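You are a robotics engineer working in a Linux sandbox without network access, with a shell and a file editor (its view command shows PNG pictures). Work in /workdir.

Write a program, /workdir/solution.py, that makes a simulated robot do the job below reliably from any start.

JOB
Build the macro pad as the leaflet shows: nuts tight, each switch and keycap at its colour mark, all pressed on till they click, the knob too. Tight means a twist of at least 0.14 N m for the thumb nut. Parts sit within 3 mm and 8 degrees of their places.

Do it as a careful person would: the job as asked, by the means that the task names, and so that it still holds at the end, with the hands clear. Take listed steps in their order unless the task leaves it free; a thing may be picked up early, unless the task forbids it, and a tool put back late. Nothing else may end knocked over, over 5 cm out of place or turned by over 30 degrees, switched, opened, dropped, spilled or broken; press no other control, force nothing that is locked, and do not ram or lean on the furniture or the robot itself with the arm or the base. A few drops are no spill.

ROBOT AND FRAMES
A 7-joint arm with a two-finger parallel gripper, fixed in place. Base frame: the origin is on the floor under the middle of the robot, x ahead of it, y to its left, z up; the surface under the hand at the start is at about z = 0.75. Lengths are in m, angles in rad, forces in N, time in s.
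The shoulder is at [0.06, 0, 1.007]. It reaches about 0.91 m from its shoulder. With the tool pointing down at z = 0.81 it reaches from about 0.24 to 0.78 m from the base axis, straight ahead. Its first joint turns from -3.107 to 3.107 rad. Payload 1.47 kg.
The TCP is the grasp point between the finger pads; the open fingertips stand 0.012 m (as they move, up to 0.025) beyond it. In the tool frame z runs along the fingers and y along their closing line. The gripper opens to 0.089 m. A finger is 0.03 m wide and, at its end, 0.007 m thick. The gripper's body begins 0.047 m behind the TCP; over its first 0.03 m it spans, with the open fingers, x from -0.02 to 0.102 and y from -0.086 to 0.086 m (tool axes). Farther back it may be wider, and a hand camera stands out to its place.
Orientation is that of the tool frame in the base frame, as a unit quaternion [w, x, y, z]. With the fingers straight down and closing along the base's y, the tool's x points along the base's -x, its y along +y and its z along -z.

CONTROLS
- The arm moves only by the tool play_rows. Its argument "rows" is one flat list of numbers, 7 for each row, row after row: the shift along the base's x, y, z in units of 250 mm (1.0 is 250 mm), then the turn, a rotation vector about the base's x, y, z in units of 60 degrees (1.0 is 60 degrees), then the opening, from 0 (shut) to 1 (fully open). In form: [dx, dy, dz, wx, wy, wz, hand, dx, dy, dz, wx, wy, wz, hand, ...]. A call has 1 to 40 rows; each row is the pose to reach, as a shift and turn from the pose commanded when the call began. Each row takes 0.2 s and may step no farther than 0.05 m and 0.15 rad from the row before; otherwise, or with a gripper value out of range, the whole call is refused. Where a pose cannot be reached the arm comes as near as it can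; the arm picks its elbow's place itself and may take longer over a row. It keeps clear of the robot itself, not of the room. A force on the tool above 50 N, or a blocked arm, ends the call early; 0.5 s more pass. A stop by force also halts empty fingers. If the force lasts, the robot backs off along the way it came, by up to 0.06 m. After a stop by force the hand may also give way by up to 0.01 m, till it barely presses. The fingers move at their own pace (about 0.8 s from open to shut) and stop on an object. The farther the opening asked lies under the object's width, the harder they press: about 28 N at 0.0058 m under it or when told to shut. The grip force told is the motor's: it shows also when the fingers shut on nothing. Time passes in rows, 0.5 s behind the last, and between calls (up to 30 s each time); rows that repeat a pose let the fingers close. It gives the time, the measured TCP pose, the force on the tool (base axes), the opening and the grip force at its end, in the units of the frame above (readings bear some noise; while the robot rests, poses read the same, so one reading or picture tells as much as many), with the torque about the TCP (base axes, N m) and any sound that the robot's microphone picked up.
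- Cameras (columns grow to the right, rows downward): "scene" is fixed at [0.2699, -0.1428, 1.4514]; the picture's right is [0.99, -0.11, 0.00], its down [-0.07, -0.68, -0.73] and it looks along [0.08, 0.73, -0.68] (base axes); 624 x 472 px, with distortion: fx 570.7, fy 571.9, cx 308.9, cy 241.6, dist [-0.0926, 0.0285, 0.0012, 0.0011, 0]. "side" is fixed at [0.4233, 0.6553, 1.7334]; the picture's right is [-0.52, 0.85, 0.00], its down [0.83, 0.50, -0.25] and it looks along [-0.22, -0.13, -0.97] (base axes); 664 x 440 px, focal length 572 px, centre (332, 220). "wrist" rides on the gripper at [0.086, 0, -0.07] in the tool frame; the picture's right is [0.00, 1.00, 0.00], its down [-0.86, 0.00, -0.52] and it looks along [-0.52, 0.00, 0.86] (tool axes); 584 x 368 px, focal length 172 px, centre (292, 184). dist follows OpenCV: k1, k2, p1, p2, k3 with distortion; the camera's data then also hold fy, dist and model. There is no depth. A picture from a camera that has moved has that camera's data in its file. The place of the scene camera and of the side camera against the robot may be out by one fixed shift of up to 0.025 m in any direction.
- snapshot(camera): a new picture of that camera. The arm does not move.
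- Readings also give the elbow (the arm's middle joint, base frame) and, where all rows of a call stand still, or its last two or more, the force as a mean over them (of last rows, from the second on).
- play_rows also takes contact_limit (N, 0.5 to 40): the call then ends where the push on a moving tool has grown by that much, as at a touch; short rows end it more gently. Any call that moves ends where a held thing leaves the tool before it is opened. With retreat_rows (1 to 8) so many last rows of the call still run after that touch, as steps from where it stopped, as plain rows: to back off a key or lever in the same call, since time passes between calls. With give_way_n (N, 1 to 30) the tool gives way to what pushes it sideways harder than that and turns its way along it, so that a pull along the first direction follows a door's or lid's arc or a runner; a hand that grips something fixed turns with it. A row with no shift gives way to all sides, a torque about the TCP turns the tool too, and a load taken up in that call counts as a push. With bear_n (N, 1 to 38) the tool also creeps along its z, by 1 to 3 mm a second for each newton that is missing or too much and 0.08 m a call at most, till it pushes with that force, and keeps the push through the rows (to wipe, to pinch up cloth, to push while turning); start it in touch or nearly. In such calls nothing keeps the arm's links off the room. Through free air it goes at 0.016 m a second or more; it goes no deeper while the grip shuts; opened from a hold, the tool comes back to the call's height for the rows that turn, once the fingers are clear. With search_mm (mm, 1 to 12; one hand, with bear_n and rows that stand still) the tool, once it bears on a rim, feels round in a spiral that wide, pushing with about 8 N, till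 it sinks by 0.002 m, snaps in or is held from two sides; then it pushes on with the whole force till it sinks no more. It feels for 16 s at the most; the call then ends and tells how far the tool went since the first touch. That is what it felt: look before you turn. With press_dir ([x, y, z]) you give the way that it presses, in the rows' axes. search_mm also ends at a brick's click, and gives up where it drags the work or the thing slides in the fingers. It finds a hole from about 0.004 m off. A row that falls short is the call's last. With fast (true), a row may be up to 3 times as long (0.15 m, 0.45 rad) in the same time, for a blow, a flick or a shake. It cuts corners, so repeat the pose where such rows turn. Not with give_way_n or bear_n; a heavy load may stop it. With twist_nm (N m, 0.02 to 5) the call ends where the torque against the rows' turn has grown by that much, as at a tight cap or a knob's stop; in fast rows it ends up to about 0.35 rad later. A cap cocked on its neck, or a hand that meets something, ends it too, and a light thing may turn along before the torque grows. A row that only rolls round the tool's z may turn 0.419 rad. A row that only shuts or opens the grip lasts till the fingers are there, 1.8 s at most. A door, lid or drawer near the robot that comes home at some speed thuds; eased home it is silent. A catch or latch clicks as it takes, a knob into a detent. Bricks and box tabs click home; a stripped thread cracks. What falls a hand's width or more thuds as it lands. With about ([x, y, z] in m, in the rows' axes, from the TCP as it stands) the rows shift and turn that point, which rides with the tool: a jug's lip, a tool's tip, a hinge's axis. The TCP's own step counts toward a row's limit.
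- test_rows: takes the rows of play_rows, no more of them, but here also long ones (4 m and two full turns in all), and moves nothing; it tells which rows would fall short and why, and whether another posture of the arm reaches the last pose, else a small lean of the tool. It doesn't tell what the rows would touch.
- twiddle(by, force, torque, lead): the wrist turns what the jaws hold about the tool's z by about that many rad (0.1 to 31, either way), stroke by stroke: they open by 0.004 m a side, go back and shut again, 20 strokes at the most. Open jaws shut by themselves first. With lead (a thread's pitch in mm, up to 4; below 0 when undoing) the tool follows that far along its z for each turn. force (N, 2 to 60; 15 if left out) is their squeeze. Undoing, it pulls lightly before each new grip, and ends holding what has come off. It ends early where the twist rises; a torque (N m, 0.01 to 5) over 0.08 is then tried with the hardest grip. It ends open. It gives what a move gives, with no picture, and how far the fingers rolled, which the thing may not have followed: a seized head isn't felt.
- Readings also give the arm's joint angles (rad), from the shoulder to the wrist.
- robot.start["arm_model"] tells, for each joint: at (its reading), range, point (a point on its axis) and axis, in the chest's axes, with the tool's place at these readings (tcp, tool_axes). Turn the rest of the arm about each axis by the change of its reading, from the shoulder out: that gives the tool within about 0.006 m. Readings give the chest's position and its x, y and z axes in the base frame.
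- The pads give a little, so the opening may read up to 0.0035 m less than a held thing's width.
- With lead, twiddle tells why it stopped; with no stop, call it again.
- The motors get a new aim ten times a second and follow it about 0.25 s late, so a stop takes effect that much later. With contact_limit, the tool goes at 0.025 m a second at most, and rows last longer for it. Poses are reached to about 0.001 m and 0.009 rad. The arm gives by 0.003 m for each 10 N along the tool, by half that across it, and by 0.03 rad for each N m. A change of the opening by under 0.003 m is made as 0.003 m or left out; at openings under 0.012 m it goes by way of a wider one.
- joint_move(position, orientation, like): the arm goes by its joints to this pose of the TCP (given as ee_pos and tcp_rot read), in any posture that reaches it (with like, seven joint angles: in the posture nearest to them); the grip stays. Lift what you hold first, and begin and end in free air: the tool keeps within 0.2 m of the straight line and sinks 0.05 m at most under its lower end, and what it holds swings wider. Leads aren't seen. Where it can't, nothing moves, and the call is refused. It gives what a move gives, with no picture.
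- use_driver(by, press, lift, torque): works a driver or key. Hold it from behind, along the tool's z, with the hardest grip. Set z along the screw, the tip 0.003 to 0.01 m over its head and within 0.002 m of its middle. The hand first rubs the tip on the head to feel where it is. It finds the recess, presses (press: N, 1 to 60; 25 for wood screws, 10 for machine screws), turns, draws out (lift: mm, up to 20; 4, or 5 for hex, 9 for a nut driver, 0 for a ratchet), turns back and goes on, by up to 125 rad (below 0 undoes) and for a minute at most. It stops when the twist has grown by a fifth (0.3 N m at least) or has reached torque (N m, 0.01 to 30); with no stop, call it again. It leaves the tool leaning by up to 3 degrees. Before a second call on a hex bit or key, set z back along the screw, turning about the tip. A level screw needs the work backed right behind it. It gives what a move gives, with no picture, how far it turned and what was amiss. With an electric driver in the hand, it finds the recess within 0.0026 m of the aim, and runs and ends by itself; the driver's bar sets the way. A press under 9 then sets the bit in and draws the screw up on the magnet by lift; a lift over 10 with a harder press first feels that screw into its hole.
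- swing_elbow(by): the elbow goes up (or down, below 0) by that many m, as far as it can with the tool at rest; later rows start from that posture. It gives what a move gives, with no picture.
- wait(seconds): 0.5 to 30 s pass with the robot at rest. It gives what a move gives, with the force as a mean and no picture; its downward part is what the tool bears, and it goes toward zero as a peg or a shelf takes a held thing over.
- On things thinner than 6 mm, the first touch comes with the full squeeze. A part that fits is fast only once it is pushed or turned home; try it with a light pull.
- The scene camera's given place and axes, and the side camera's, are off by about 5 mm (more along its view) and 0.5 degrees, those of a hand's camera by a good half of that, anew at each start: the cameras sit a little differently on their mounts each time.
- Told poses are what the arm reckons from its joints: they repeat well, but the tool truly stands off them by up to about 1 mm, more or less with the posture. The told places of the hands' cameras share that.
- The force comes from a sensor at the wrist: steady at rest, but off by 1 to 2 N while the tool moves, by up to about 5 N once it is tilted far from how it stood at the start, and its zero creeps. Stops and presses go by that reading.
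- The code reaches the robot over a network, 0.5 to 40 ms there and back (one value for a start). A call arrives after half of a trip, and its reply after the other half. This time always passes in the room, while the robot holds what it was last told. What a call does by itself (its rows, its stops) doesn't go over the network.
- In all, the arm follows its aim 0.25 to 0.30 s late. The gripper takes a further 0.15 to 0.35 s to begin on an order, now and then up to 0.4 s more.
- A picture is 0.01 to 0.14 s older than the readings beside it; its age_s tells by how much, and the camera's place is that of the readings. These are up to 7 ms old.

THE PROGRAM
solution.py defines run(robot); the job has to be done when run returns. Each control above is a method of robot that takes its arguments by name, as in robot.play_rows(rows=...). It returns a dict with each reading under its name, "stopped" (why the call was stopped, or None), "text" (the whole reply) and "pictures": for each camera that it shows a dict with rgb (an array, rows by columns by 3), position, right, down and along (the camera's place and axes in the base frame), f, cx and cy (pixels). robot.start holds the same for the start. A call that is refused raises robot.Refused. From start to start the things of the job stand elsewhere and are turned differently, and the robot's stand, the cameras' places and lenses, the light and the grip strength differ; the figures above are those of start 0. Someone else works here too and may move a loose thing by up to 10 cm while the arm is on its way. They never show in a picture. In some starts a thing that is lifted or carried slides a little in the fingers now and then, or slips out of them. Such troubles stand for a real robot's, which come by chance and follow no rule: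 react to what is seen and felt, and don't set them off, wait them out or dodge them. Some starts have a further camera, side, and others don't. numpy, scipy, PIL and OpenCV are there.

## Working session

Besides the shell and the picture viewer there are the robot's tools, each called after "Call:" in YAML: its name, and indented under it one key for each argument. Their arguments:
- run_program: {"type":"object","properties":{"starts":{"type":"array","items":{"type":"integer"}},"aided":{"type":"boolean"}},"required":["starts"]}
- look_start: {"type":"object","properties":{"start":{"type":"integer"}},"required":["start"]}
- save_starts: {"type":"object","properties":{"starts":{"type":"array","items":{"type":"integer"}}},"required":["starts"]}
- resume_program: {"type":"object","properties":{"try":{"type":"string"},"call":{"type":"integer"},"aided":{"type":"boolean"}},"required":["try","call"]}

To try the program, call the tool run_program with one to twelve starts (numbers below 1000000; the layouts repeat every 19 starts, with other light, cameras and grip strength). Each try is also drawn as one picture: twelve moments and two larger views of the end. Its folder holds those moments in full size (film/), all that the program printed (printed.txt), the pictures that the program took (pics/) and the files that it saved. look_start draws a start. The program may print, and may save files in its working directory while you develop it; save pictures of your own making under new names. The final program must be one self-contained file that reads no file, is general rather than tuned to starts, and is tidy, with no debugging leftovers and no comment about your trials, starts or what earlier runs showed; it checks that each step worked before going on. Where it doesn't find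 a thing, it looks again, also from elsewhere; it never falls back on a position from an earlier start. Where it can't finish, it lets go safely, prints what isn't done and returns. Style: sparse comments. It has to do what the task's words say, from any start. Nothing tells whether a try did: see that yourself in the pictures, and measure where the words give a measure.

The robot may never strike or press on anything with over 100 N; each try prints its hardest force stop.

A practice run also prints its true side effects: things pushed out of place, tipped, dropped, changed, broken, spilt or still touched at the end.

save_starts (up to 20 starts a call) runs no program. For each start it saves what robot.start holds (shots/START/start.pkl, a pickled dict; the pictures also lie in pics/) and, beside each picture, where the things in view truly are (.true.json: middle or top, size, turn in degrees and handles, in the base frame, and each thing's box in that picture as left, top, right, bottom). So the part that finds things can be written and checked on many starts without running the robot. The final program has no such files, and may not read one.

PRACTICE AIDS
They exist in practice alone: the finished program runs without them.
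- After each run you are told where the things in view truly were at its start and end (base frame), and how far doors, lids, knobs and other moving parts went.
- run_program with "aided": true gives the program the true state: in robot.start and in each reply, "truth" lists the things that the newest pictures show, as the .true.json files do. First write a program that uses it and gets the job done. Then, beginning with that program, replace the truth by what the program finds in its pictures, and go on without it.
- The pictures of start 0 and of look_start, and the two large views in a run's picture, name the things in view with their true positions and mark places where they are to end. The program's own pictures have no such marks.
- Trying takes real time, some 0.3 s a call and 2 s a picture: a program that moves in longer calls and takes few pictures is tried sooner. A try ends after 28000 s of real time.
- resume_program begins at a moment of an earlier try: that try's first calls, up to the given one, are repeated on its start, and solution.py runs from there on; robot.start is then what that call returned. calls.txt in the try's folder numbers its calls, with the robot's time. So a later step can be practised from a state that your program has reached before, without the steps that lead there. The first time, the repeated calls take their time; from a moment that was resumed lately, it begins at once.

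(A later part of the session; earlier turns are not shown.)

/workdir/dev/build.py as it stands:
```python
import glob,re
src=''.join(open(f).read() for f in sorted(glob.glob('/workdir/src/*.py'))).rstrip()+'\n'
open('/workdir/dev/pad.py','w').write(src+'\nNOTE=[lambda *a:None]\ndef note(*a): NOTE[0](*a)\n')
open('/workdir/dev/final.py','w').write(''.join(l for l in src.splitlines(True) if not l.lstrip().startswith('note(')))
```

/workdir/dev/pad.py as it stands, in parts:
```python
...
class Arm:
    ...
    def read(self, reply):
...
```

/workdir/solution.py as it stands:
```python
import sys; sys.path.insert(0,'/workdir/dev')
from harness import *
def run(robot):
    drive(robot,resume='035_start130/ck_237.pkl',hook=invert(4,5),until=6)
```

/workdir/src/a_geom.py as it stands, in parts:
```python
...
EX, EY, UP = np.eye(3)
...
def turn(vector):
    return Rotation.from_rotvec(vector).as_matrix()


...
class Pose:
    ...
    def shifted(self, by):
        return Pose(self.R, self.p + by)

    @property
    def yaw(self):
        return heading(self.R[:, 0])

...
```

```bash
cd /workdir && python3 - <<'E'
import re
p='src/a_geom.py'
s=open(p).read()
s=s.replace('''        return Pose(self.R, self.p + by)
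''','''        return Pose(self.R, self.p + by)

    def turned_over(self):
        return Pose(self.R @ turn(EX * np.pi), self.p)
''')
open(p,'w').write(s)
E
cat src/h_bench.py; cat src/g_eyes.py
```

```text
# ---------------------------------------------------------------- finding, taking and setting down

class Thing:
    """A part of the kit. Its foot is to end at (x, y, z) mm on the base, after sliding down by `travel`."""

    def __init__(self, kind, x, y, z, travel):
        self.kind, self.flat, self.travel = kind, isinstance(kind, Layer), travel * MM
        self.foot = np.zeros(3) if self.flat else -UP * kind.height / 2
        self.seat = Pose(np.eye(3), np.array([x, y, z]) * MM - self.foot)
        self.pose, self.built, self.pressed, self.failed, self.tries = None, False, False, [], 0


class Bench(Station):
    def __init__(self, robot, things):
        super().__init__(robot)
        self.things, self.base, self.parts_area = things, None, None

    def others(self, thing):
        return [other for other in self.things if other is not thing and other.pose is not None]

    def relief(self, thing, margin=0.0, counts=lambda loose: True):
        known = [solid for other in self.others(thing) if other.built or counts(other) for solid in solids_of(other.kind, other.pose)]
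        return Relief(self.mat, known + solids(BASE_BLOCKS, self.base), margin)

    def crowding(self, thing, spots):
        """How closely other things stand round the spots, from 0 to 4."""
        return sum(self.relief(thing, margin)(spots) > self.mat.p[2] + MM for margin in (0.014, 0.02, 0.026, 0.034))

    def survey(self):
        views = self.get_bearings()
        for attempt in range(3):
            for thing in self.things:
                if thing.flat:
                    merit, pose = find_layer(thing.kind, views, self.mat)
                    thing.pose = pose if merit > 0.3 else None
                    note(thing.kind.name, merit, pose)
            layers = [thing.pose for thing in self.others(None)]
            merit, self.base = find_base(views, self.mat, layers)
            note("base", merit, self.base)
            if merit > 0.3:
                break
            views = self.sweep(0.1, 0.02 * attempt)
        else:
            raise Stuck("the base isn't found")
        small = [thing for thing in self.things if not thing.flat]
        found = find_parts(views, Relief(self.mat), [thing.kind for thing in small], lambda p: any(on_layer(pose, p) for pose in layers + [self.base]))
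        for kind, pose in found:
            next(thing for thing in small if thing.kind is kind and thing.pose is None).pose = pose
        xs = [self.mat.local(pose.p)[0] for _, pose in found] or [0.0, 0.2]
        self.parts_area = max(min(xs), 0.03 - MAT_SIZE[0] / 2) + 0.02, min(max(xs), MAT_SIZE[0] / 2 - 0.035)
        note("missing", [thing.kind.name for thing in self.things if thing.pose is None])

    def occupied(self, thing, point):
        return any(np.linalg.norm(point - other.pose.p) < 7 * MM for other in self.others(thing)
                   if not other.flat and (other.built or other.kind is thing.kind))

    def confirm(self, thing, views, guess, lenient=False):
        """Takes the thing's pose from close pictures, if they show it near the guess. A knob on its side shows but faintly."""
        kind = thing.kind
        if thing.flat:
            pose = either_way(kind, views, fit_layer(kind, views, guess))
            merit = min(score(kind.shape, views, pose), score(kind.details, views, pose) + 0.15)
            note("confirm", kind.name, merit, pose)
            if merit < 0.4:
                return False
            pose = pose.shifted(UP * max(0, -Relief(self.mat).gap(pose.at(kind.hull))))
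            sunk = -self.relief(thing).gap(pose.at(kind.hull))
            pose = pose.shifted(UP * sunk * (0 < sunk < 2 * MM and np.linalg.norm(pose.p - self.base.p) > 0.03))
        else:
            relief = self.relief(thing, -2 * MM)
            merit, pose = fit_part(kind, views, guess.p, relief)
            note("confirm", kind.name, merit, pose, *[score(BORE, views, pose)] * (kind is KNOB))
            if merit < (0.34 if lenient and kind is KNOB else 0.45) or self.occupied(thing, pose.p):
                return False
            for twin in self.things:
                if twin.kind is not kind and kind.square and twin.kind.colour == kind.colour and not twin.built:
                    rival, where = fit_part(twin.kind, views, pose.p, self.relief(twin, -2 * MM) if twin.pose is None else Relief(self.mat))
                    if rival > merit:
                        note("twin", rival)
                        thing.pose, twin.pose = twin.pose, where
                        return False
            # a knob on its top shows its bore; else the two ends of a round part look alike
            if kind is KNOB and pose.tilt < TOPPLED:
                pose = pose.turned_over() if score(BORE, views, pose) > 0.2 else pose
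            elif not kind.square and pose.R[:, 2] @ (thing.pose or guess).R[:, 2] < 0:
                pose = pose.turned_over()
            if not kind.square and pose.tilt < 0.3 and np.linalg.norm((self.base @ thing.seat).local(pose.p)[:2]) < 3 * MM:
                pose = refine(kind.shape, views, Pose(self.base.R, pose.p), FREE * (1, 1, 1, 0, 0, 0), reaches=(2, 1.5))
                thing.pose = pose
                return True
            leaning = refine(kind.shape, views, pose, FREE * (1, 1, 1, 0.5, 0.5, kind.square), reaches=(1.5, 1.5))
            if leaning.tilt > UPRIGHT and score(kind.shape, views, leaning, kind.colour) > merit + (0.15 if relief.even(pose.p) or kind is KNOB else 0.03):
                pose = leaning
            sink = pose.at(thing.foot)[2] - relief(pose.p)
            if pose.tilt < UPRIGHT and sink < 4 * MM and relief(pose.p) < self.mat.p[2] + MM:
                pose = refine(kind.shape, views, pose.shifted(-sink * UP), FLAT * (1, 1, 1, 1, 1, kind.square), reaches=(2, 1.5))
        thing.pose = pose
        return True

    def guesses(self, thing, views):
        if not thing.flat:
            return [pose for _, pose in find_parts(views, self.relief(thing, -2 * MM), [thing.kind] * 4, lambda point: self.occupied(thing, point))]
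        results = sorted((find_layer(thing.kind, views, self.mat, height) for height in (5 * MM, 22 * MM)), key=lambda result: -result[0])
        return [pose for merit, pose in results if merit > 0.25]

    def locate(self, thing):
        """Looks where the thing was last, then round that place, then over the whole desk."""
        views = []
        if thing.pose is not None:
            views = self.inspect(thing.pose.p, thing.tries)
            if self.confirm(thing, views, thing.pose, thing.pose.tilt > TOPPLED and not thing.failed):
                return
        for look, sweep in enumerate((None, (0.135, -0.02), (0.1, -0.1), (0.1, 0.07), (0.12, -0.04))):
            views = self.sweep(*sweep) if sweep else views
            for guess in self.guesses(thing, views) if views else ():
                note("search", thing.kind.name, guess)
                if self.confirm(thing, self.inspect(guess.p, thing.tries + look), guess, look == 4):
                    return
        raise Stuck(f"the {thing.kind.name} isn't found")

    def let_go(self, room=6 * MM):
        """Opens a little and draws the fingers back along their length."""
        arm = self.arm
        arm.set_grip(arm.opening + room)
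        arm.shift(-0.02 * arm.aim.R[:, 2], step=0.007)
        self.rise()

    def pushes(self, thing):
        """Ways to push a part with the back of the shut fingers, as (cost, tool at the start, shift)."""
        middle, points, hand = thing.pose.p, thing.pose.at(thing.kind.shape.points), hand_points(0, 0)
        tight, fixed = self.relief(thing, 1.5 * MM), self.relief(thing, 1.5 * MM, lambda loose: False)
        ways = np.array([level(angle) for angle in np.radians(range(0, 360, 15))])
        for way, crowd in zip(ways, self.crowding(thing, middle + 0.02 * ways)):
            behind = middle + way * (((points - middle) @ way).min() - 0.016) + UP * (points[:, 2].min() + 3 * MM + tip_depth(0) - middle[2])
            for yaw in heading(way) + np.array([0.5, -0.5]) * np.pi:
                for aside in np.array([0, 8, -8]) * MM:
                    tool = Pose(pointing_down(yaw), behind + aside * level(yaw))
                    moving = np.r_[tool.at(hand), middle + 0.6 * (points - middle)]
                    if (reachable(tool) and clear_of_backdrop(self.mat, tool) and tight.gap(tool.at(hand)) > 0
                            and all(fixed.gap(moving + way * gone) > 0 for gone in (0.008, 0.016, 0.024))):
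                        yield crowd + 60 * abs(aside) + 0.1 * abs(wrist_roll(tool)) + 5 * np.linalg.norm(middle + 0.02 * way - self.mat.p), tool, 0.024 * way

    def make_room(self, thing):
        """Sets a loose neighbour of a hemmed-in part aside, or else pushes the part toward free room."""
        neighbours = [other for other in self.others(thing) if not other.built and np.linalg.norm(other.pose.p - thing.pose.p) < 0.04]
        for other in sorted(neighbours, key=lambda other: np.linalg.norm(other.pose.p - thing.pose.p)):
            self.locate(other)
            grasp = self.choose_grasp(other)
            if grasp and self.take(other, grasp):
                self.set_down()
                return
        _, tool, shift = min(self.pushes(thing), key=lambda push: push[0], default=(0, None, None))
        note("nudge", tool, shift)
        if tool and self.go(tool, grip=0):
            self.arm.shift(shift, step=0.003, contact_limit=4)
            thing.pose = thing.pose.shifted(0.85 * (self.arm.pose.p - tool.p))
            self.arm.shift(-0.2 * shift)
            for other in neighbours:
                self.locate(other)

    def choose_grasp(self, thing, wanted=(0, 0)):
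        grasps = layer_grasps(thing.kind, thing.pose, bool(thing.failed)) if thing.flat else part_grasps(thing.kind, thing.pose, wanted)
        return best_grasp(grasps, self.relief(thing, 1.2 * MM), self.relief(thing, 3.5 * MM), thing.failed)

    def take(self, thing, grasp):
        """Grips the thing. False where it missed."""
        arm, kind = self.arm, thing.kind
        note("grasp", grasp.ready, grasp.cost, grasp.hold(grasp.tool), grasp.width, grasp.opening, thing.pose.inverse() @ grasp.tool)
        if not self.go(grasp.tool.shifted(-0.026 * grasp.tool.R[:, 2]), grip=grasp.opening):
            thing.failed.append(grasp.tool)
            return False
        view, grasp.unloaded = self.look(), arm.force
        pose = refine(kind.shape, [view], thing.pose, np.array([2 * MM, 2 * MM, 0, 0, 0, 0.02 * (kind not in (NUT, KNOB))]))
        note("hover", score(kind.shape, [view], pose, kind.colour), thing.pose.inverse() @ pose)
        if score(kind.shape, [view], pose, kind.colour) < 0.15:
            return False
        tool, thing.pose = pose @ thing.pose.inverse() @ grasp.tool, pose
        tips = fingertips(grasp.opening, grasp.opening)
        dip = tip_depth(grasp.width) - tip_depth(grasp.opening)
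        gap = self.relief(thing, -1.5 * MM).gap(tool.at(tips))
        if gap < dip + 1.6 * MM:
            # a thin hold: take the height from a touch on the support
            if not arm.move(tool.shifted(UP * 3 * MM), tool.shifted(-UP * (gap + 2.5 * MM)), step=0.003, rest=1, contact_limit=3):
                note("touched", arm.pose.p - tool.p, gap)
                if abs(arm.pose.p[2] + gap - tool.p[2]) < 3 * MM:
                    thing.pose = pose = pose.shifted(UP * (arm.pose.p[2] + gap - tool.p[2]))
                    tool = Pose(tool.R, (*tool.p[:2], arm.pose.p[2] + gap))
                    arm.shift(UP * (gap - 1.3 * MM * thing.flat))
        else:
            arm.move(tool, rest=1, contact_limit=4)
        short = (tool.p - arm.pose.p) @ tool.R[:, 2]
        if short < 2 * MM or grasp.hold(grasp.tool.shifted(-short * tool.R[:, 2])) > 0.25:
            # the fingertips dip as they close, so round a wide thing they close no farther than a full squeeze needs
            arm.set_grip(grasp.width - 9 * MM if grasp.width > 0.03 else 0)
            note("gripped", arm.opening, arm.squeeze, arm.force, short)
            if abs(arm.opening - grasp.width) < (3 if grasp.ready else 5) * MM:
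                self.load, self.held, arm.holding = thing, arm.pose.inverse() @ pose, arm.opening
                self.held = self.held.shifted(EY * ((tool.inverse() @ pose).p[1] - self.held.p[1]))
                if not thing.flat:
                    self.held.R = squared(kind, self.held.R)
                return True
            arm.set_grip(grasp.opening)
        note("missed", short)
        thing.failed.append(tool)
        arm.shift(-0.02 * tool.R[:, 2])
        return False

    def measure_load(self, view):
        """Takes the load's pose in the fingers from a picture. False if it isn't seen near where it was."""
        kind, tool = self.load.kind, self.arm.pose
        guess = tool @ self.held
        if self.load.flat:
            pose = fit_layer(kind, [view], guess, 0.8)
        else:
            sight, fits = unit(guess.p - view.camera.p), []

            def unlikely(R, p):
                return 15 * np.linalg.norm(p - guess.p, axis=1) + 25 * abs((p - guess.p) @ sight)

            for rock, doubt in ((0, 0), (0.15, 0.12)):
                spread = np.array([2 * MM, 0, 1.5 * MM, 0, rock, 0])
                pose = evolve(kind.shape, [view], guess.R[None], guess.p[None], spread, kind.colour, unlikely, tool.R, keep=12, brood=16)[0]
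                pose = refine(kind.shape, [view], pose, spread / 5 + (0, 0.3 * MM, 0, 0, 0, 0), tool.R, (1.5, 1.5))
                fits.append((score(kind.shape, [view], pose, kind.colour) - doubt - unlikely(None, pose.p[None])[0], pose))
            pose = max(fits, key=lambda fit: fit[0])[1]
        merit = score(kind.shape, [view], pose, kind.colour)
        note("in hand", merit, Pose(tool.R.T @ pose.R @ guess.R.T @ tool.R, (pose.p - guess.p) @ tool.R))
        if merit > 0.3:
            self.held = tool.inverse() @ pose
        return merit > 0.3

    def places_for_part(self, thing):
        """Tool poses that stand the load on a free patch of the mat, or tip it toward standing."""
        top = self.held.R[:, 2]
        pitch = wrap(np.arctan2(top[0], -top[2]) - 0.8) + 0.8
        tips = pitch > -TOPPLED and abs(top[1]) < 0.8
        spots = plane_grid(self.mat, self.parts_area, (-0.09, 0.1), 0.01).reshape(-1, 3)
        crowd = self.crowding(thing, spots)
        for spot, near in zip(spots[crowd < 4], crowd[crowd < 4]):
            for roll in np.arange(-3, 4) * 0.6:
                R = pointing_down(azimuth(spot) + roll, np.clip(pitch, -0.25, 1.1) if tips else 0)
                turned = abs(roll) if tips else 5 * abs(wrap(heading(R @ top) - azimuth(spot)))
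                cost = np.linalg.norm(spot - self.arm.aim.p) + 0.15 * near + 0.02 * turned + 0.1 * (np.linalg.norm(spot - SHOULDER) > 0.7)
                yield cost, Pose(R, spot - R @ self.held.p)

    def places_for_layer(self, thing):
        """Tool poses that lay the load level where an upright hand reaches it, on the mat or aslant on other layers."""
        small, whole, now = self.relief(thing, 0.014, lambda loose: not loose.flat), self.relief(thing), self.arm.aim @ self.held
        for spot in plane_grid(self.mat, (-0.36, 0.3), (-0.1, 0.101), 0.0125).reshape(-1, 3):
            for yaw in self.mat.yaw + wrap(now.yaw - self.mat.yaw, np.pi) * np.array([1, 0.5, 0]):
                pose = Pose.flat(*spot, now.yaw + wrap(yaw - now.yaw, np.pi))
                points = pose.at(thing.kind.hull)
                if small(points).max() < spot[2] + MM and spare_reach(Pose(pointing_down(0), spot + 0.03 * UP)) > 0.01:
                    under = whole(points)
                    flush = any(abs(wrap(other.pose.yaw - yaw, np.pi)) < 0.15 and abs(other.pose.local(spot)[1]) < 0.01
                                for other in self.others(thing) if other.flat)
                    cost = np.linalg.norm(spot - now.p) + 30 * (under.max() - under.mean()) + flush + (self.mat.local(points)[:, 1].min() < -0.14)
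                    yield cost, pose @ self.held.inverse()

    def set_down(self):
        arm, thing = self.arm, self.load
        self.rise()
        self.measure_load(self.look())
        relief, points = self.relief(thing, 2 * MM), self.held.at(thing.kind.hull)
        hand = np.r_[hand_points(arm.opening + 6 * MM, arm.opening), WRIST]
        for _, tool in sorted((self.places_for_layer if thing.flat else self.places_for_part)(thing), key=lambda place: place[0]):
            gaps = relief.gap(tool.at(points)), relief.gap(tool.at(hand))
            tool = tool.shifted(-min(gaps) * UP)
            if gaps[0] < gaps[1] + 8 * MM and reachable(tool) and clear_of_backdrop(self.mat, tool):
                note("set down", tool)
                if self.go(tool.shifted(0.012 * UP)):
                    arm.move(tool.shifted(-6 * MM * UP), step=0.003, contact_limit=2.5)
                break
        else:
            arm.shift(-UP * (relief.gap(arm.aim.at(np.r_[points, hand])) + 6 * MM), step=0.003, contact_limit=2.5)
        thing.pose = arm.pose @ self.held
        self.let_go(9 * MM)


# ---------------------------------------------------------------- looking round

DESK_HEIGHT = 0.75
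TRAVEL = 0.048


class Stuck(Exception):
    pass


class Station:
    """The arm and its camera at the mat. `load` is the thing in the fingers and `held` its pose in the tool frame."""

    def __init__(self, robot):
        self.robot, self.arm = robot, Arm(robot)
        self.mount, self.gain = Pose(np.eye(3), np.zeros(3)), np.ones(3)
        self.mat = self.load = self.held = None

    def adopt(self, view, masked=True):
        view.camera, view.rgb, view.cache = view.told @ self.mount, (view.raw * self.gain).astype(np.float32), {}
        view.free[2:-2, 2:-2] = 1
        if masked:
            view.hide_gripper()
        return view

    def look(self, masked=True):
        return self.adopt(View(self.robot.snapshot(camera="wrist")["pictures"]["wrist"], self.arm.opening), masked)

    def spread(self, opening):
        return self.arm.grip if self.arm.holding else opening

    def lowest_points(self):
        points = hand_points(0.02, 0.02)
        return np.r_[points, self.held.at(self.load.kind.hull)] if self.arm.holding else points

    def aloft(self, tool):
        """The pose, raised till the hand and its load pass over everything on the mat."""
        return tool.shifted(UP * max(0, self.mat.p[2] + TRAVEL - tool.at(self.lowest_points())[:, 2].min()))

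    def rise(self):
        top = self.aloft(self.arm.aim)
        if top.p[2] > self.arm.aim.p[2] + 2 * MM:
            self.arm.fly(top, step=0.012, rest=0)

    def straighten(self):
        """Near the robot the upper arm twists away, and a steep lean flips the wrist. Both later run a joint onto its stop."""
        arm = self.arm
        if abs(arm.joints[2]) > 1.0 or (arm.joints[5] < 0 and not arm.holding):
            x, y, _ = self.mat.local(arm.aim.p)
            clear = within_reach(Pose(arm.aim.R, self.mat.at((x, min(y, -0.02), 0.18))), 0.03)
            note("twisted", np.array(arm.joints))
            arm.fly(clear)
            arm.unwind(clear if arm.holding else within_reach(Pose(pointing_down(tool_yaw(clear.R)), clear.p), 0.03))
            note("untwisted", np.array(arm.joints))

    def go(self, *targets, grip=None):
        """Up, across and down to the last target. False if something was met."""
        self.rise()
        self.straighten()
        tops = [self.aloft(target) for target in targets]
        if not self.arm.fly(*tops, grip=grip):
            note("fly stopped", self.arm.stopped)
            return False
        return tops[-1].p[2] < targets[-1].p[2] + MM or self.arm.move(targets[-1], contact_limit=5, rest=1)

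    def over(self, point, yaw, height=0.0, pitch=0.0):
        """The tool pose that puts the camera straight over a point."""
        R = pointing_down(yaw, pitch)
        return self.aloft(Pose(R, (*(point - R @ CAMERA_IN_TOOL.p)[:2], self.mat.p[2] + height)))

    def sweep(self, height=0.135, y=-0.02):
        """Pictures of the whole mat, going out with the camera one way and coming back with it the other way."""
        views = []
        for yaw, stops in ((np.pi, (0.2, 0.06, -0.08, -0.22, -0.36)), (0, (-0.2, -0.06, 0.08, 0.22, 0.36))):
            for x in stops:
                self.go(self.over(self.mat.at((x, y, 0)), self.mat.yaw + yaw, height), grip=self.spread(FULL_OPEN))
                views.append(self.look())
        return views

    def inspect(self, point, variant=0):
        """Two close pictures of a place. The hand leans out toward a far one."""
        out, views = azimuth(point), []
        aside, beyond = ((0.027, 0.02), (0.035, -0.01), (0.02, 0.035), (0.04, 0.01))[variant % 4]
        for side in (1, -1) if wrist_roll(self.arm.aim) > 0 else (-1, 1):
            for roll, pitch in ((0.9, 0), (0.6, 0.25), (0.45, 0.5)):
                eye = point + aside * side * level(out + np.pi / 2) + (beyond - 0.1 * pitch) * level(out)
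                tool = self.over(eye, out + side * roll, pitch=pitch)
                if spare_reach(tool) > 0:
                    break
            while not clear_of_backdrop(self.mat, tool):
                tool = tool.shifted(0.01 * (UP - self.mat.R[:, 1]))
            self.go(tool, grip=self.spread(0.05))
            views.append(self.look())
        return views

    def get_bearings(self):
        """Finds the mat, and the camera's true mount and colour cast. Returns pictures of the mat."""
        arm, start = self.arm, self.robot.start["pictures"]
        views = [View(start["scene"]), self.adopt(View(start["wrist"], arm.opening))]
        self.mat, merit = find_mat(views, DESK_HEIGHT + MAT_SIZE[2])
        note("mat", merit, self.mat)
        arm.unwind(within_reach(self.over(self.mat.at((0.1, -0.02, 0)), self.mat.yaw + np.pi, 0.24)))
        views = self.sweep()
        fingers = []
        for opening in (FULL_OPEN, 0.04):
            arm.fly(self.over(self.mat.at((0.22, -0.03, 0)), self.mat.yaw, 0.09), grip=opening, rest=4)
            fingers.append(self.look(masked=False))
        self.mount = calibrate(views, fingers, self.mat.shifted(-3 * MM * UP))
        patch = plane_grid(self.mat, (-0.05, 0.3), (-0.1, 0.04), 4 * MM)
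        self.gain = 100 / np.median(np.concatenate([rgb[seen] for rgb, seen in (view.from_above(patch) for view in views)]), 0)
        views = [self.adopt(view) for view in views]
        self.mat = fit_mat(views, self.mat)
        note("mat", self.mat, score(MAT_OUTLINE, views, self.mat), self.mount)
        return views
```

```bash
cd /workdir && cat src/f_grasp.py src/f_arm.py; cat dev/sol.sh; cat dev/harness.py 2>/dev/null | head -120; ls dev
```

```text
# ---------------------------------------------------------------- choosing a grasp

UPRIGHT, TOPPLED = np.radians(4.5), np.radians(38)
# how far the finger's back stands from its pad, at which height over the tip
FINGER_STEPS = np.array([(10, 7.3), (12.3, 7.3), (15, 14.8), (18, 22), (21, 22), (24, 37), (2, 7), (2, 15), (2, 24), (2, 37)]) * MM
BODY = box_corners((-0.02, 0.04, 0.102), np.linspace(-0.086, 0.086, 7), (-0.047,))
WRIST = np.concatenate([circle(diameter, -back, sides=72) for diameter, back in ((90, 100), (200, 210), (242, 247), (200, 285))])


def fingertips(opening, width):
    """The fingers' ends, over their way from `opening` to `width`."""
    ys = np.linspace(width / 2 + 0.5 * MM, opening / 2 + FINGER_THICK, 4)
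    return box_corners(np.linspace(-1, 1, 9) * FINGER_HALF, np.r_[-ys, ys], (tip_depth(width),))


def hand_points(opening, width):
    steps = [box_corners(np.linspace(-1, 1, 9) * FINGER_HALF, (-opening / 2 - out, opening / 2 + out), (tip_depth(opening) - up,))
             for out, up in FINGER_STEPS]
    return np.concatenate([fingertips(opening, width), *steps, BODY])


def clear_of_backdrop(mat, tool):
    """The leaflet and other things stand behind the mat."""
    body = mat.local(tool.at(BODY))
    return bool((body[:, 1] < MAT_SIZE[1] / 2 + 0.07 + 0.7 * body[:, 2]).all())


class Grasp:
    """The fingers close on `faces` (two point sets) round `middle`, which lies `offset` along the tool's x.
    The fingertips reach `depth` under the middle, measured along `up`. With `ready` it is fit for building in."""

    def __init__(self, R, middle, faces, up, depth, offset, ready, cost):
        self.faces, self.ready, self.cost = faces, ready, cost + 8 * (not ready)
        self.width = float(np.ptp(np.concatenate(faces) @ R[:, 1]))
        lean = up @ R
        past = (depth - lean[0] * offset - abs(lean[0]) * FINGER_HALF - abs(lean[1]) * self.width / 2) / -lean[2]
        self.tool = Pose(R, middle - R @ (offset, 0, tip_depth(self.width) - past))
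        self.opening, self.unloaded = self.width + 10 * MM, None

    def hold(self, tool):
        """How well the pads cover both faces, from 0 to 1."""
        return min(self.cover(tip_depth(self.width) - p[:, 2], abs(p[:, 0]) < FINGER_HALF) for p in map(tool.local, self.faces))

    def cover(self, depths, between_pads):
        return float(np.mean(ramp(depths, 0, 3 * MM) * between_pads))

    def fit_among(self, tight, roomy):
        """Draws the hand back till it is clear of the things round it, and returns the whole cost."""
        options = []
        for room, cost in ((10 * MM, 0), (6 * MM, 0.7)):
            tool, hand = self.tool, hand_points(self.width + room, self.width)
            for _ in range(3):
                tool = tool.shifted(tool.R[:, 2] * min(0, tight.gap(tool.at(hand)) - 0.3 * MM) / -tool.R[2, 2])
            hold = self.hold(tool)
            if hold > 0.2 and tight.gap(tool.at(hand)) > 0 and reachable(tool) and clear_of_backdrop(tight.mat, tool):
                cost += 6 * max(0, 0.7 - hold) + 8 * (hold < 0.3) + 1.5 * (roomy.gap(tool.at(hand)) < -MM)
                cost += ramp(spare_reach(tool), 0.03, 0) + ramp(abs(wrist_roll(tool)), 1.8, MAX_ROLL)
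                options.append((self.cost + cost, tool, self.width + room))
        cost, self.tool, self.opening = min(options, key=lambda option: option[0], default=(np.inf, self.tool, self.opening))
        return cost


class EdgeGrasp(Grasp):
    """The faces are a layer's top edges. Level fingertips ride over a thin edge; their corners catch it."""

    def cover(self, depths, between_pads):
        depths = depths[between_pads]
        cornered = np.ptp(depths) > 6 * MM and depths.max() > 0.6 * MM
        return max(float(ramp(depths, 2.5 * MM, 5 * MM).mean()), 0.35 * cornered)


def squared(kind, R):
    """A part's turn in the tool frame, once the pads have set it straight."""
    sides = R.T if kind.square else [R[:, 2], unit(EY - R[:, 2] * R[1, 2])]
    side = max(sides, key=lambda side: abs(side[1]))
    return swing(side * np.sign(side[1]), EY) @ R


def part_grasps(kind, pose, wanted):
    """Grasps of a small part. `wanted` is the pitch and offset with which it can be built in."""
    points, axis, upright, inverted = pose.at(kind.shape.points), pose.R[:, 2], pose.tilt < UPRIGHT, pose.tilt > 2.4
    normals = [n for n in pose.R.T if abs(n[2]) < 0.72] if kind.square else [level(a + heading(axis)) for a in np.radians(range(0, 180, 15))]
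    for normal in normals:
        across = level(heading(normal))
        along = points @ across
        faces = [points[along < along.min() + 1.2 * MM], points[along > along.max() - 1.2 * MM]]
        middle = pose.p + across * ((along.min() + along.max()) / 2 - pose.p @ across)
        slant = abs(normal[2]) if kind.square else min(abs(across @ axis), np.linalg.norm(np.cross(across, axis)))
        depth = kind.height / 2 - kind.floor if upright else pose.p[2] - points[:, 2].min() - 0.5 * MM
        for yaw in heading(across) + np.array([0.5, -0.5]) * np.pi:
            rights = inverted or level(yaw) @ level(heading(axis)) > 0.7
            for pitch, offset in {wanted, *((p, o * MM) for p in (-0.3 * inverted, 0, 0.15, 0.3, 0.5) for o in (0, -8, 8))}:
                cost = (2 + 3 * inverted) * pitch + 8 * slant + 3 * (pose.tilt > TOPPLED and not (rights and offset < 0)) + 30 * abs(offset)
                yield Grasp(pointing_down(yaw, pitch), middle, faces, UP, depth, offset, upright and (pitch, offset) == wanted, cost)


def layer_grasps(layer, pose, missed):
    """After a miss the fingertips' corners are preferred, as something unseen may lie under the layer."""
    aslant = abs(pose.R[2, 1])
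    for y, width in layer.strips:
        for x in np.array([0, 15, -15, 30, -30, 45, -45, 65, -65]) * MM:
            faces = [pose.at(box_corners(x + np.linspace(-30, 30, 61) * MM, (y + s * width / 2,), (layer.thickness,))) for s in (-1, 1)]
            for yaw in (0, np.pi):
                for pitch in np.radians([0, 8, 16, 24, 32]):
                    cost = 40 * abs(x) + 3 * pitch + 1.5 * (width < WIDTH) + 4 * (missed and pitch < 0.2) + (yaw == 0)
                    middle = pose.at((x, y, 0))
                    yield EdgeGrasp(pose.R @ pointing_down(yaw, pitch), middle, faces, pose.R[:, 2], 3.5 * MM, 0, abs(x) < 0.05, cost)
                    if aslant > 0.1:
                        yield EdgeGrasp(pointing_down(pose.yaw + yaw, pitch), middle, faces, UP, 3.5 * MM + aslant * width / 2, 0, False, cost + 2)
    if layer is BOARD:
        shaft = pose.at(box_corners((SHAFT * MM,), (0,), np.linspace(9, 18, 10) * MM))
        for yaw in np.radians(range(0, 360, 15)):
            faces = [shaft + s * 3 * MM * level(pose.yaw + yaw + np.pi / 2) for s in (-1, 1)]
            for pitch in np.radians([0, 15, 25, 35, 45]):
                cost = 2 * pitch + 2 * abs(np.cos(yaw))
                yield Grasp(pointing_down(pose.yaw + yaw, pitch), shaft[5], faces, UP, 8 * MM, -12 * MM * np.sin(pitch), False, cost)


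def best_grasp(grasps, tight, roomy, failed):
    best, lowest = None, np.inf
    for grasp in sorted(grasps, key=lambda grasp: grasp.cost):
        if grasp.cost > lowest:
            break
        cost = grasp.fit_among(tight, roomy)
        cost += 4 * sum(np.linalg.norm(tool.p - grasp.tool.p) < 0.02 and abs(tool.R[:, 1] @ grasp.tool.R[:, 1]) > 0.9 for tool in failed)
        if cost < lowest:
            best, lowest = grasp, cost
    return best


# ---------------------------------------------------------------- arm

SHOULDER = np.array([0.06, 0.0, 1.007])
ARM_LENGTH, WRIST_DROP, WRIST_OFFSET = 0.6488, 0.247, 0.0756
SPARE = 5 * MM
FULL_OPEN = 0.089
MAX_ROLL = np.radians(155)


def azimuth(p):
    return heading(p - SHOULDER)


def tool_yaw(R):
    return heading(swing(R[:, 2], -UP) @ R[:, 0])


def wrist_roll(pose):
    return wrap(tool_yaw(pose.R) - azimuth(pose.p))


def spare_reach(pose):
    z = pose.R[:, 2]
    to_wrist = pose.p - WRIST_DROP * z - SHOULDER
    sideways = np.linalg.norm(to_wrist - z * (to_wrist @ z))
    return ARM_LENGTH - float(np.hypot(to_wrist @ z, sideways - WRIST_OFFSET))


def reachable(pose):
    return SPARE < spare_reach(pose) < 0.5 and abs(wrist_roll(pose)) < MAX_ROLL


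def within_reach(pose, spare=SPARE / 2):
    """The pose, drawn toward the robot as far as the reach demands."""
    while spare_reach(pose) < spare:
        pose = pose.shifted(-MM * level(azimuth(pose.p)))
    return pose


def between(a, b, step, turn_step=0.13):
    """Poses from a to b; the wrist rolls the way that keeps it off its stop."""
    roll = wrist_roll(b) - wrist_roll(a) + wrap(azimuth(b.p) - azimuth(a.p))
    first, last = (rotvec(pointing_down(tool_yaw(pose.R)).T @ pose.R) for pose in (a, b))
    n = int(max(1, np.ceil(np.linalg.norm(b.p - a.p) / step), np.ceil((abs(roll) + np.linalg.norm(last - first)) / turn_step)))
    return [Pose(pointing_down(tool_yaw(a.R) + t * roll) @ turn((1 - t) * first + t * last), (1 - t) * a.p + t * b.p)
            for t in np.arange(1, n + 1) / n]


class Slipped(Exception):
    pass


class Arm:
    """Moves to absolute poses. `aim` is the commanded pose, `pose` the measured one, `holding` the width of the load."""

    def __init__(self, robot):
        self.robot, self.snapped, self.holding = robot, False, 0
        self.read(robot.start)
        self.aim, self.grip = self.pose, self.opening

    def read(self, reply):
        w, x, y, z = reply["tcp_rot"]
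        self.pose = Pose(Rotation.from_quat([x, y, z, w]).as_matrix(), reply["ee_pos"])
        self.opening, self.squeeze = reply["opening"], reply["gripper_force"]
        self.force, self.torque = np.array(reply["contact_force"]), np.array(reply["torque"])
        self.stopped, self.joints = reply["stopped"] or "", reply["joint angles"]
        self.snapped |= any(line.startswith("heard") and ("snap" in line or "click" in line) for line in reply["text"].splitlines())
        if self.holding and ("left the tool" in self.stopped or self.opening < 0.55 * self.grip + 0.45 * self.holding):
            self.aim, self.holding = self.pose, 0
            raise Slipped

    def play(self, poses, grip=None, **options):
        """Runs the poses as rows. False if the call was stopped."""
        self.grip = self.grip if grip is None else grip
        hand = float(np.clip(self.grip / FULL_OPEN, 0, 1))
        while poses:
            turns = [rotvec(pose.R @ self.aim.R.T) for pose in poses[:40]]
            n = next((i for i, w in enumerate(turns) if i and np.linalg.norm(w) > 2.7), len(turns))
            rows = [[*(pose.p - self.aim.p) / 0.25, *w / (np.pi / 3), hand] for pose, w in zip(poses[:n], turns)]
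            self.read(self.robot.play_rows(rows=[float(v) for row in rows for v in row], **options))
            if self.stopped:
                nearest = min([self.aim] + poses[:n], key=lambda pose: self.distance(pose))
                way = unit(poses[n - 1].p - self.aim.p)
                self.aim = nearest.shifted(way * (way @ (self.pose.p - nearest.p)))
                if self.distance(self.aim) > 0.003:
                    self.aim = self.pose
                return False
            self.aim, poses = poses[n - 1], poses[n:]
        if "bear_n" in options or "give_way_n" in options or self.distance(self.aim) > 0.006:
            self.aim = self.pose
        return True

    def distance(self, pose):
        return np.linalg.norm(pose.p - self.pose.p) + 0.1 * np.linalg.norm(rotvec(pose.R @ self.pose.R.T))

    def move(self, *targets, step=0.005, grip=None, rest=0, **options):
        poses = [self.aim]
        for target in targets:
            poses += between(poses[-1], target, step)
        poses = [within_reach(pose) for pose in poses[1:]]
        return self.play(poses + poses[-1:] * rest, grip, **options)

    def shift(self, by, **options):
        return self.move(self.aim.shifted(by), **options)

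    def fly(self, *targets, step=0.03, grip=None, rest=1):
        """A move through free air, after which the aim is drawn toward the reading."""
        done = self.move(*targets, step=step, grip=grip, rest=rest)
        slip = rotvec(self.pose.R @ self.aim.R.T)
        self.aim = Pose(turn(0.3 * slip) @ self.aim.R, self.aim.p + 0.3 * (self.pose.p - self.aim.p))
        return done

    def settle(self, target):
        """Takes out what is left between the reading and the target."""
        for _ in range(2):
            miss, twist = target.p - self.pose.p, rotvec(target.R @ self.pose.R.T)
            if np.linalg.norm(miss[:2]) + 0.1 * abs(twist[2]) < 0.5 * MM or self.distance(target) > 0.01 or self.stopped:
                return
            self.play([Pose(turn(twist) @ self.aim.R, self.aim.p + miss)] * 2)

    def set_grip(self, width):
        self.holding = 0
        self.play([self.aim], width)

    def bear(self, force, rows=6, **options):
        self.play([self.aim] * rows, bear_n=force, **options)

    def unwind(self, pose):
        """Goes to the pose in the plain elbow-up posture."""
        like = [azimuth(pose.p), 0.3, 0.0, 1.8, 0.0, 1.1, -wrist_roll(pose)]
        x, y, z, w = Rotation.from_matrix(pose.R).as_quat()
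        with suppress(self.robot.Refused):
            self.read(self.robot.joint_move(position=pose.p.tolist(), orientation=[float(v) for v in (w, x, y, z)], like=[float(v) for v in like]))
            self.aim = self.pose
        self.fly(pose)


cd /workdir; python3 dev/build.py
printf "import sys; sys.path.insert(0,'/workdir/dev')\nfrom harness import *\ndef run(robot):\n    drive(robot$1)\n" > solution.py
import sys,pickle,os,time; sys.path.insert(0,'/workdir/dev')
import pad
from pad import *
from rec import Rec
np.set_printoptions(precision=2,suppress=True,linewidth=170)
def mm(a): return np.round(np.asarray(a)*1000,1)
def vec(a): return '['+' '.join(f'{v:g}' for v in a)+']'
def show(p): return vec(mm(p.p))+f'y{np.degrees(p.yaw):.1f}'+'t'+vec(np.degrees(rotvec(swing(UP*np.sign(p.R[2,2]+1e-9),p.R[:,2])))[:2].round(1))+('v' if p.R[2,2]<0 else '')
def fmt(a):
    if isinstance(a,Pose): return show(a)
    if isinstance(a,np.ndarray): return vec(mm(a))+'mm' if abs(a).max()<0.05 else vec(a.round(1))
    if isinstance(a,(float,np.floating)): return f'{a*1000:.1f}m' if abs(a)<0.1 else f'{a:.2f}'
    return str(a)[:70]
KINDS={k.name:k for k in [BOARD,SPACER,PLATE,NUT,KNOB,*KEYCAPS.values(),*SWITCHES.values()]}
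class P(pickle.Pickler):
    def persistent_id(s,o): return o.name if isinstance(o,(Kind,Layer)) else ('robot' if isinstance(o,Rec) else None)
def checkpoint(job,name): P(open(f'ck_{name}.pkl','wb')).dump((job,job.robot.n))
def restore(path,robot=None):
    class U(pickle.Unpickler):
        def persistent_load(s,i): return robot if i=='robot' else KINDS[i]
    return U(open(path,'rb')).load()
def begin(robot):
    sys.stdout=open('out.txt','w',buffering=1); r=Rec(robot)
    pad.NOTE[0]=lambda *a:print(f'{r.n}/{r.pics}',*map(fmt,a)); return r
def drive(robot,resume=None,until=99,hook=None):
    robot=begin(robot); t0=time.time()
    old=Job.attempt
    def attempt(job,thing):
        checkpoint(job,robot.n); print('--',thing.kind.name,'call',robot.n,f'{time.time()-t0:.0f}s'); return old(job,thing)
    Job.attempt=attempt
    try:
        if resume: job,robot.n=restore('/workdir/runs/'+resume,robot)
        else: job=Job(robot)
        for t in job.things: t.__dict__.setdefault("tries",0)
        if hook: hook(job)
        try:
            if not resume: job.survey(); job.measure_base()
            for t in job.things[:until]:
                if not t.built: job.build_in(t)
            print('ALL DONE')
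        except (Stuck,robot.Refused) as e: print('STUCK',e)
        job.withdraw(); print('end',robot.n,f'{time.time()-t0:.0f}s')
    finally: Job.attempt=old; robot.save()
def drop(job,thing,p0,pitch,height):
    """dev: lets a part fall, tipped"""
    job.locate(thing); g=job.choose_grasp(thing,(p0,0))
    if not job.take(thing,g): return
    job.rise(); p=thing.pose.p.copy(); p[2]=job.mat.p[2]+height; R=pointing_down(azimuth(p),pitch)
    job.go(Pose(R,p-R@job.held.p+0.02*UP)); job.arm.move(Pose(R,p-R@job.held.p),rest=2,contact_limit=5)
    thing.pose=job.arm.pose@job.held; job.arm.set_grip(0.05); job.arm.play([job.arm.aim]*5); job.arm.shift(0.04*UP)
    thing.pose=thing.pose.shifted(-UP*job.relief(thing).gap(thing.pose.at(thing.kind.hull))); print('DROPPED',thing.kind.name,show(thing.pose))
def topple(*specs):
    def hook(job):
        for i,p0,pitch,h in specs: drop(job,job.things[i],p0,pitch,h)
        checkpoint(job,job.robot.n); print('CK',job.robot.n)
    return hook
def only(*keep):
    def hook(job): job.things=[t for i,t in enumerate(job.things) if t.built or i in keep]
    return hook
def invert(*ids):
    def hook(job):
        for i in ids:
            t=job.things[i]; drop(job,t,-0.3,1.25,0.0175); job.locate(t); print('LYING',show(t.pose))
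            true=t.pose
            if t.kind is NUT and true.R[:,2]@level(azimuth(true.p))>0: true=Pose(true.R@turn(EX*np.pi),true.p)
            n=min(true.R.T[:2],key=lambda a:abs(a[2])) if t.kind.square else unit(np.cross(true.R[:,2],UP))
            t.pose=Pose(turn(n*np.pi)@true.R,true.p)
            if job.take(t,job.choose_grasp(t)): job.measure_load=lambda v:True; job.set_down(); del job.measure_load
            print('INVERTED',t.kind.name)
        checkpoint(job,job.robot.n); print('CK',job.robot.n)
    return hook
__pycache__
arm0.py
ba0.py
build.py
cal.pkl
data.py
dimfit.py
exp.py
final.py
harness.py
j1.py
j2.py
k1.py
k2.py
k3.py
k4.py
k5.py
last.py
m1.py
mont.py
out.sh
pad.py
rec.py
ref.pkl
sl.py
sol.sh
st.py
sub.py
sum.sh
t1.py
t10.py
t11.py
t12.py
t2.py
t3.py
t4.py
t5.py
t6.py
t7.py
t8.py
t9.py
t_all.py
t_cal.py
t_fing.py
t_ref.py
t_small.py
vw.py
x1.py
x2.py
x3.py
x4.py
y1.py
y2.py
y3.py
y4.py
y5.py
```

```bash
cd /workdir && bash dev/sol.sh ",resume='042_start130/ck_312.pkl',until=6" && cat solution.py
```

```text
import sys; sys.path.insert(0,'/workdir/dev')
from harness import *
def run(robot):
    drive(robot,resume='042_start130/ck_312.pkl',until=6)
```

Call:
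resume_program:
  try: "042_start130"
  call: 312

```text
start 130: the program ran to its end; ended at 1664 s after 724 calls; force stops 1, the hardest at 50 N; side effects: none; picture: runs/043_start130/film.png
truly, at the start (base frame, m): circuit board middle [0.111, 0.779, 0.771], turned 104.0 degrees; spacer frame middle [0.013, 0.578, 0.766], turned -45.0 degrees; switch plate middle [0.078, 0.63, 0.765], turned 140.0 degrees; thumb nut middle [0.5, 0.411, 0.76], turned 41.0 degrees; thumb nut middle [0.479, 0.355, 0.761], turned -45.0 degrees; red key switch middle [0.301, 0.407, 0.764], turned -45.0 degrees; orange key switch middle [0.177, 0.524, 0.764], turned -20.0 degrees; yellow key switch middle [0.412, 0.377, 0.764], turned 178.0 degrees; green key switch middle [0.203, 0.456, 0.764], turned 170.0 degrees; blue key switch middle [0.336, 0.371, 0.764], turned -45.0 degrees; purple key switch middle [0.265, 0.442, 0.764], turned -45.0 degrees; red keycap middle [0.146, 0.421, 0.761], turned 52.0 degrees; orange keycap middle [0.275, 0.286, 0.761], turned 143.0 degrees; yellow keycap middle [0.162, 0.371, 0.761], turned 76.0 degrees; green keycap middle [0.319, 0.302, 0.761], turned 28.0 degrees; blue keycap middle [0.103, 0.436, 0.761], turned 47.0 degrees
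truly, at the end (base frame, m): circuit board middle [0.316, 0.518, 0.779], turned -46.0 degrees; spacer frame middle [0.317, 0.517, 0.774], turned -46.0 degrees; switch plate middle [0.316, 0.518, 0.776], turned -46.0 degrees; thumb nut middle [0.252, 0.595, 0.783], turned -58.0 degrees; thumb nut middle [0.394, 0.451, 0.783], turned 11.0 degrees; red key switch middle [0.226, 0.517, 0.764], turned -31.0 degrees; orange key switch middle [0.178, 0.525, 0.764], turned -20.0 degrees; yellow key switch middle [0.412, 0.377, 0.764], turned 178.0 degrees; green key switch middle [0.203, 0.457, 0.764], turned 170.0 degrees; blue key switch middle [0.336, 0.372, 0.764], turned -45.0 degrees; purple key switch middle [0.265, 0.443, 0.764], turned -45.0 degrees; red keycap middle [0.146, 0.422, 0.761], turned 52.0 degrees; orange keycap middle [0.275, 0.287, 0.761], turned 143.0 degrees; yellow keycap middle [0.162, 0.372, 0.761], turned 76.0 degrees; green keycap middle [0.319, 0.303, 0.761], turned 28.0 degrees; blue keycap middle [0.103, 0.437, 0.761], turned 47.0 degrees
```

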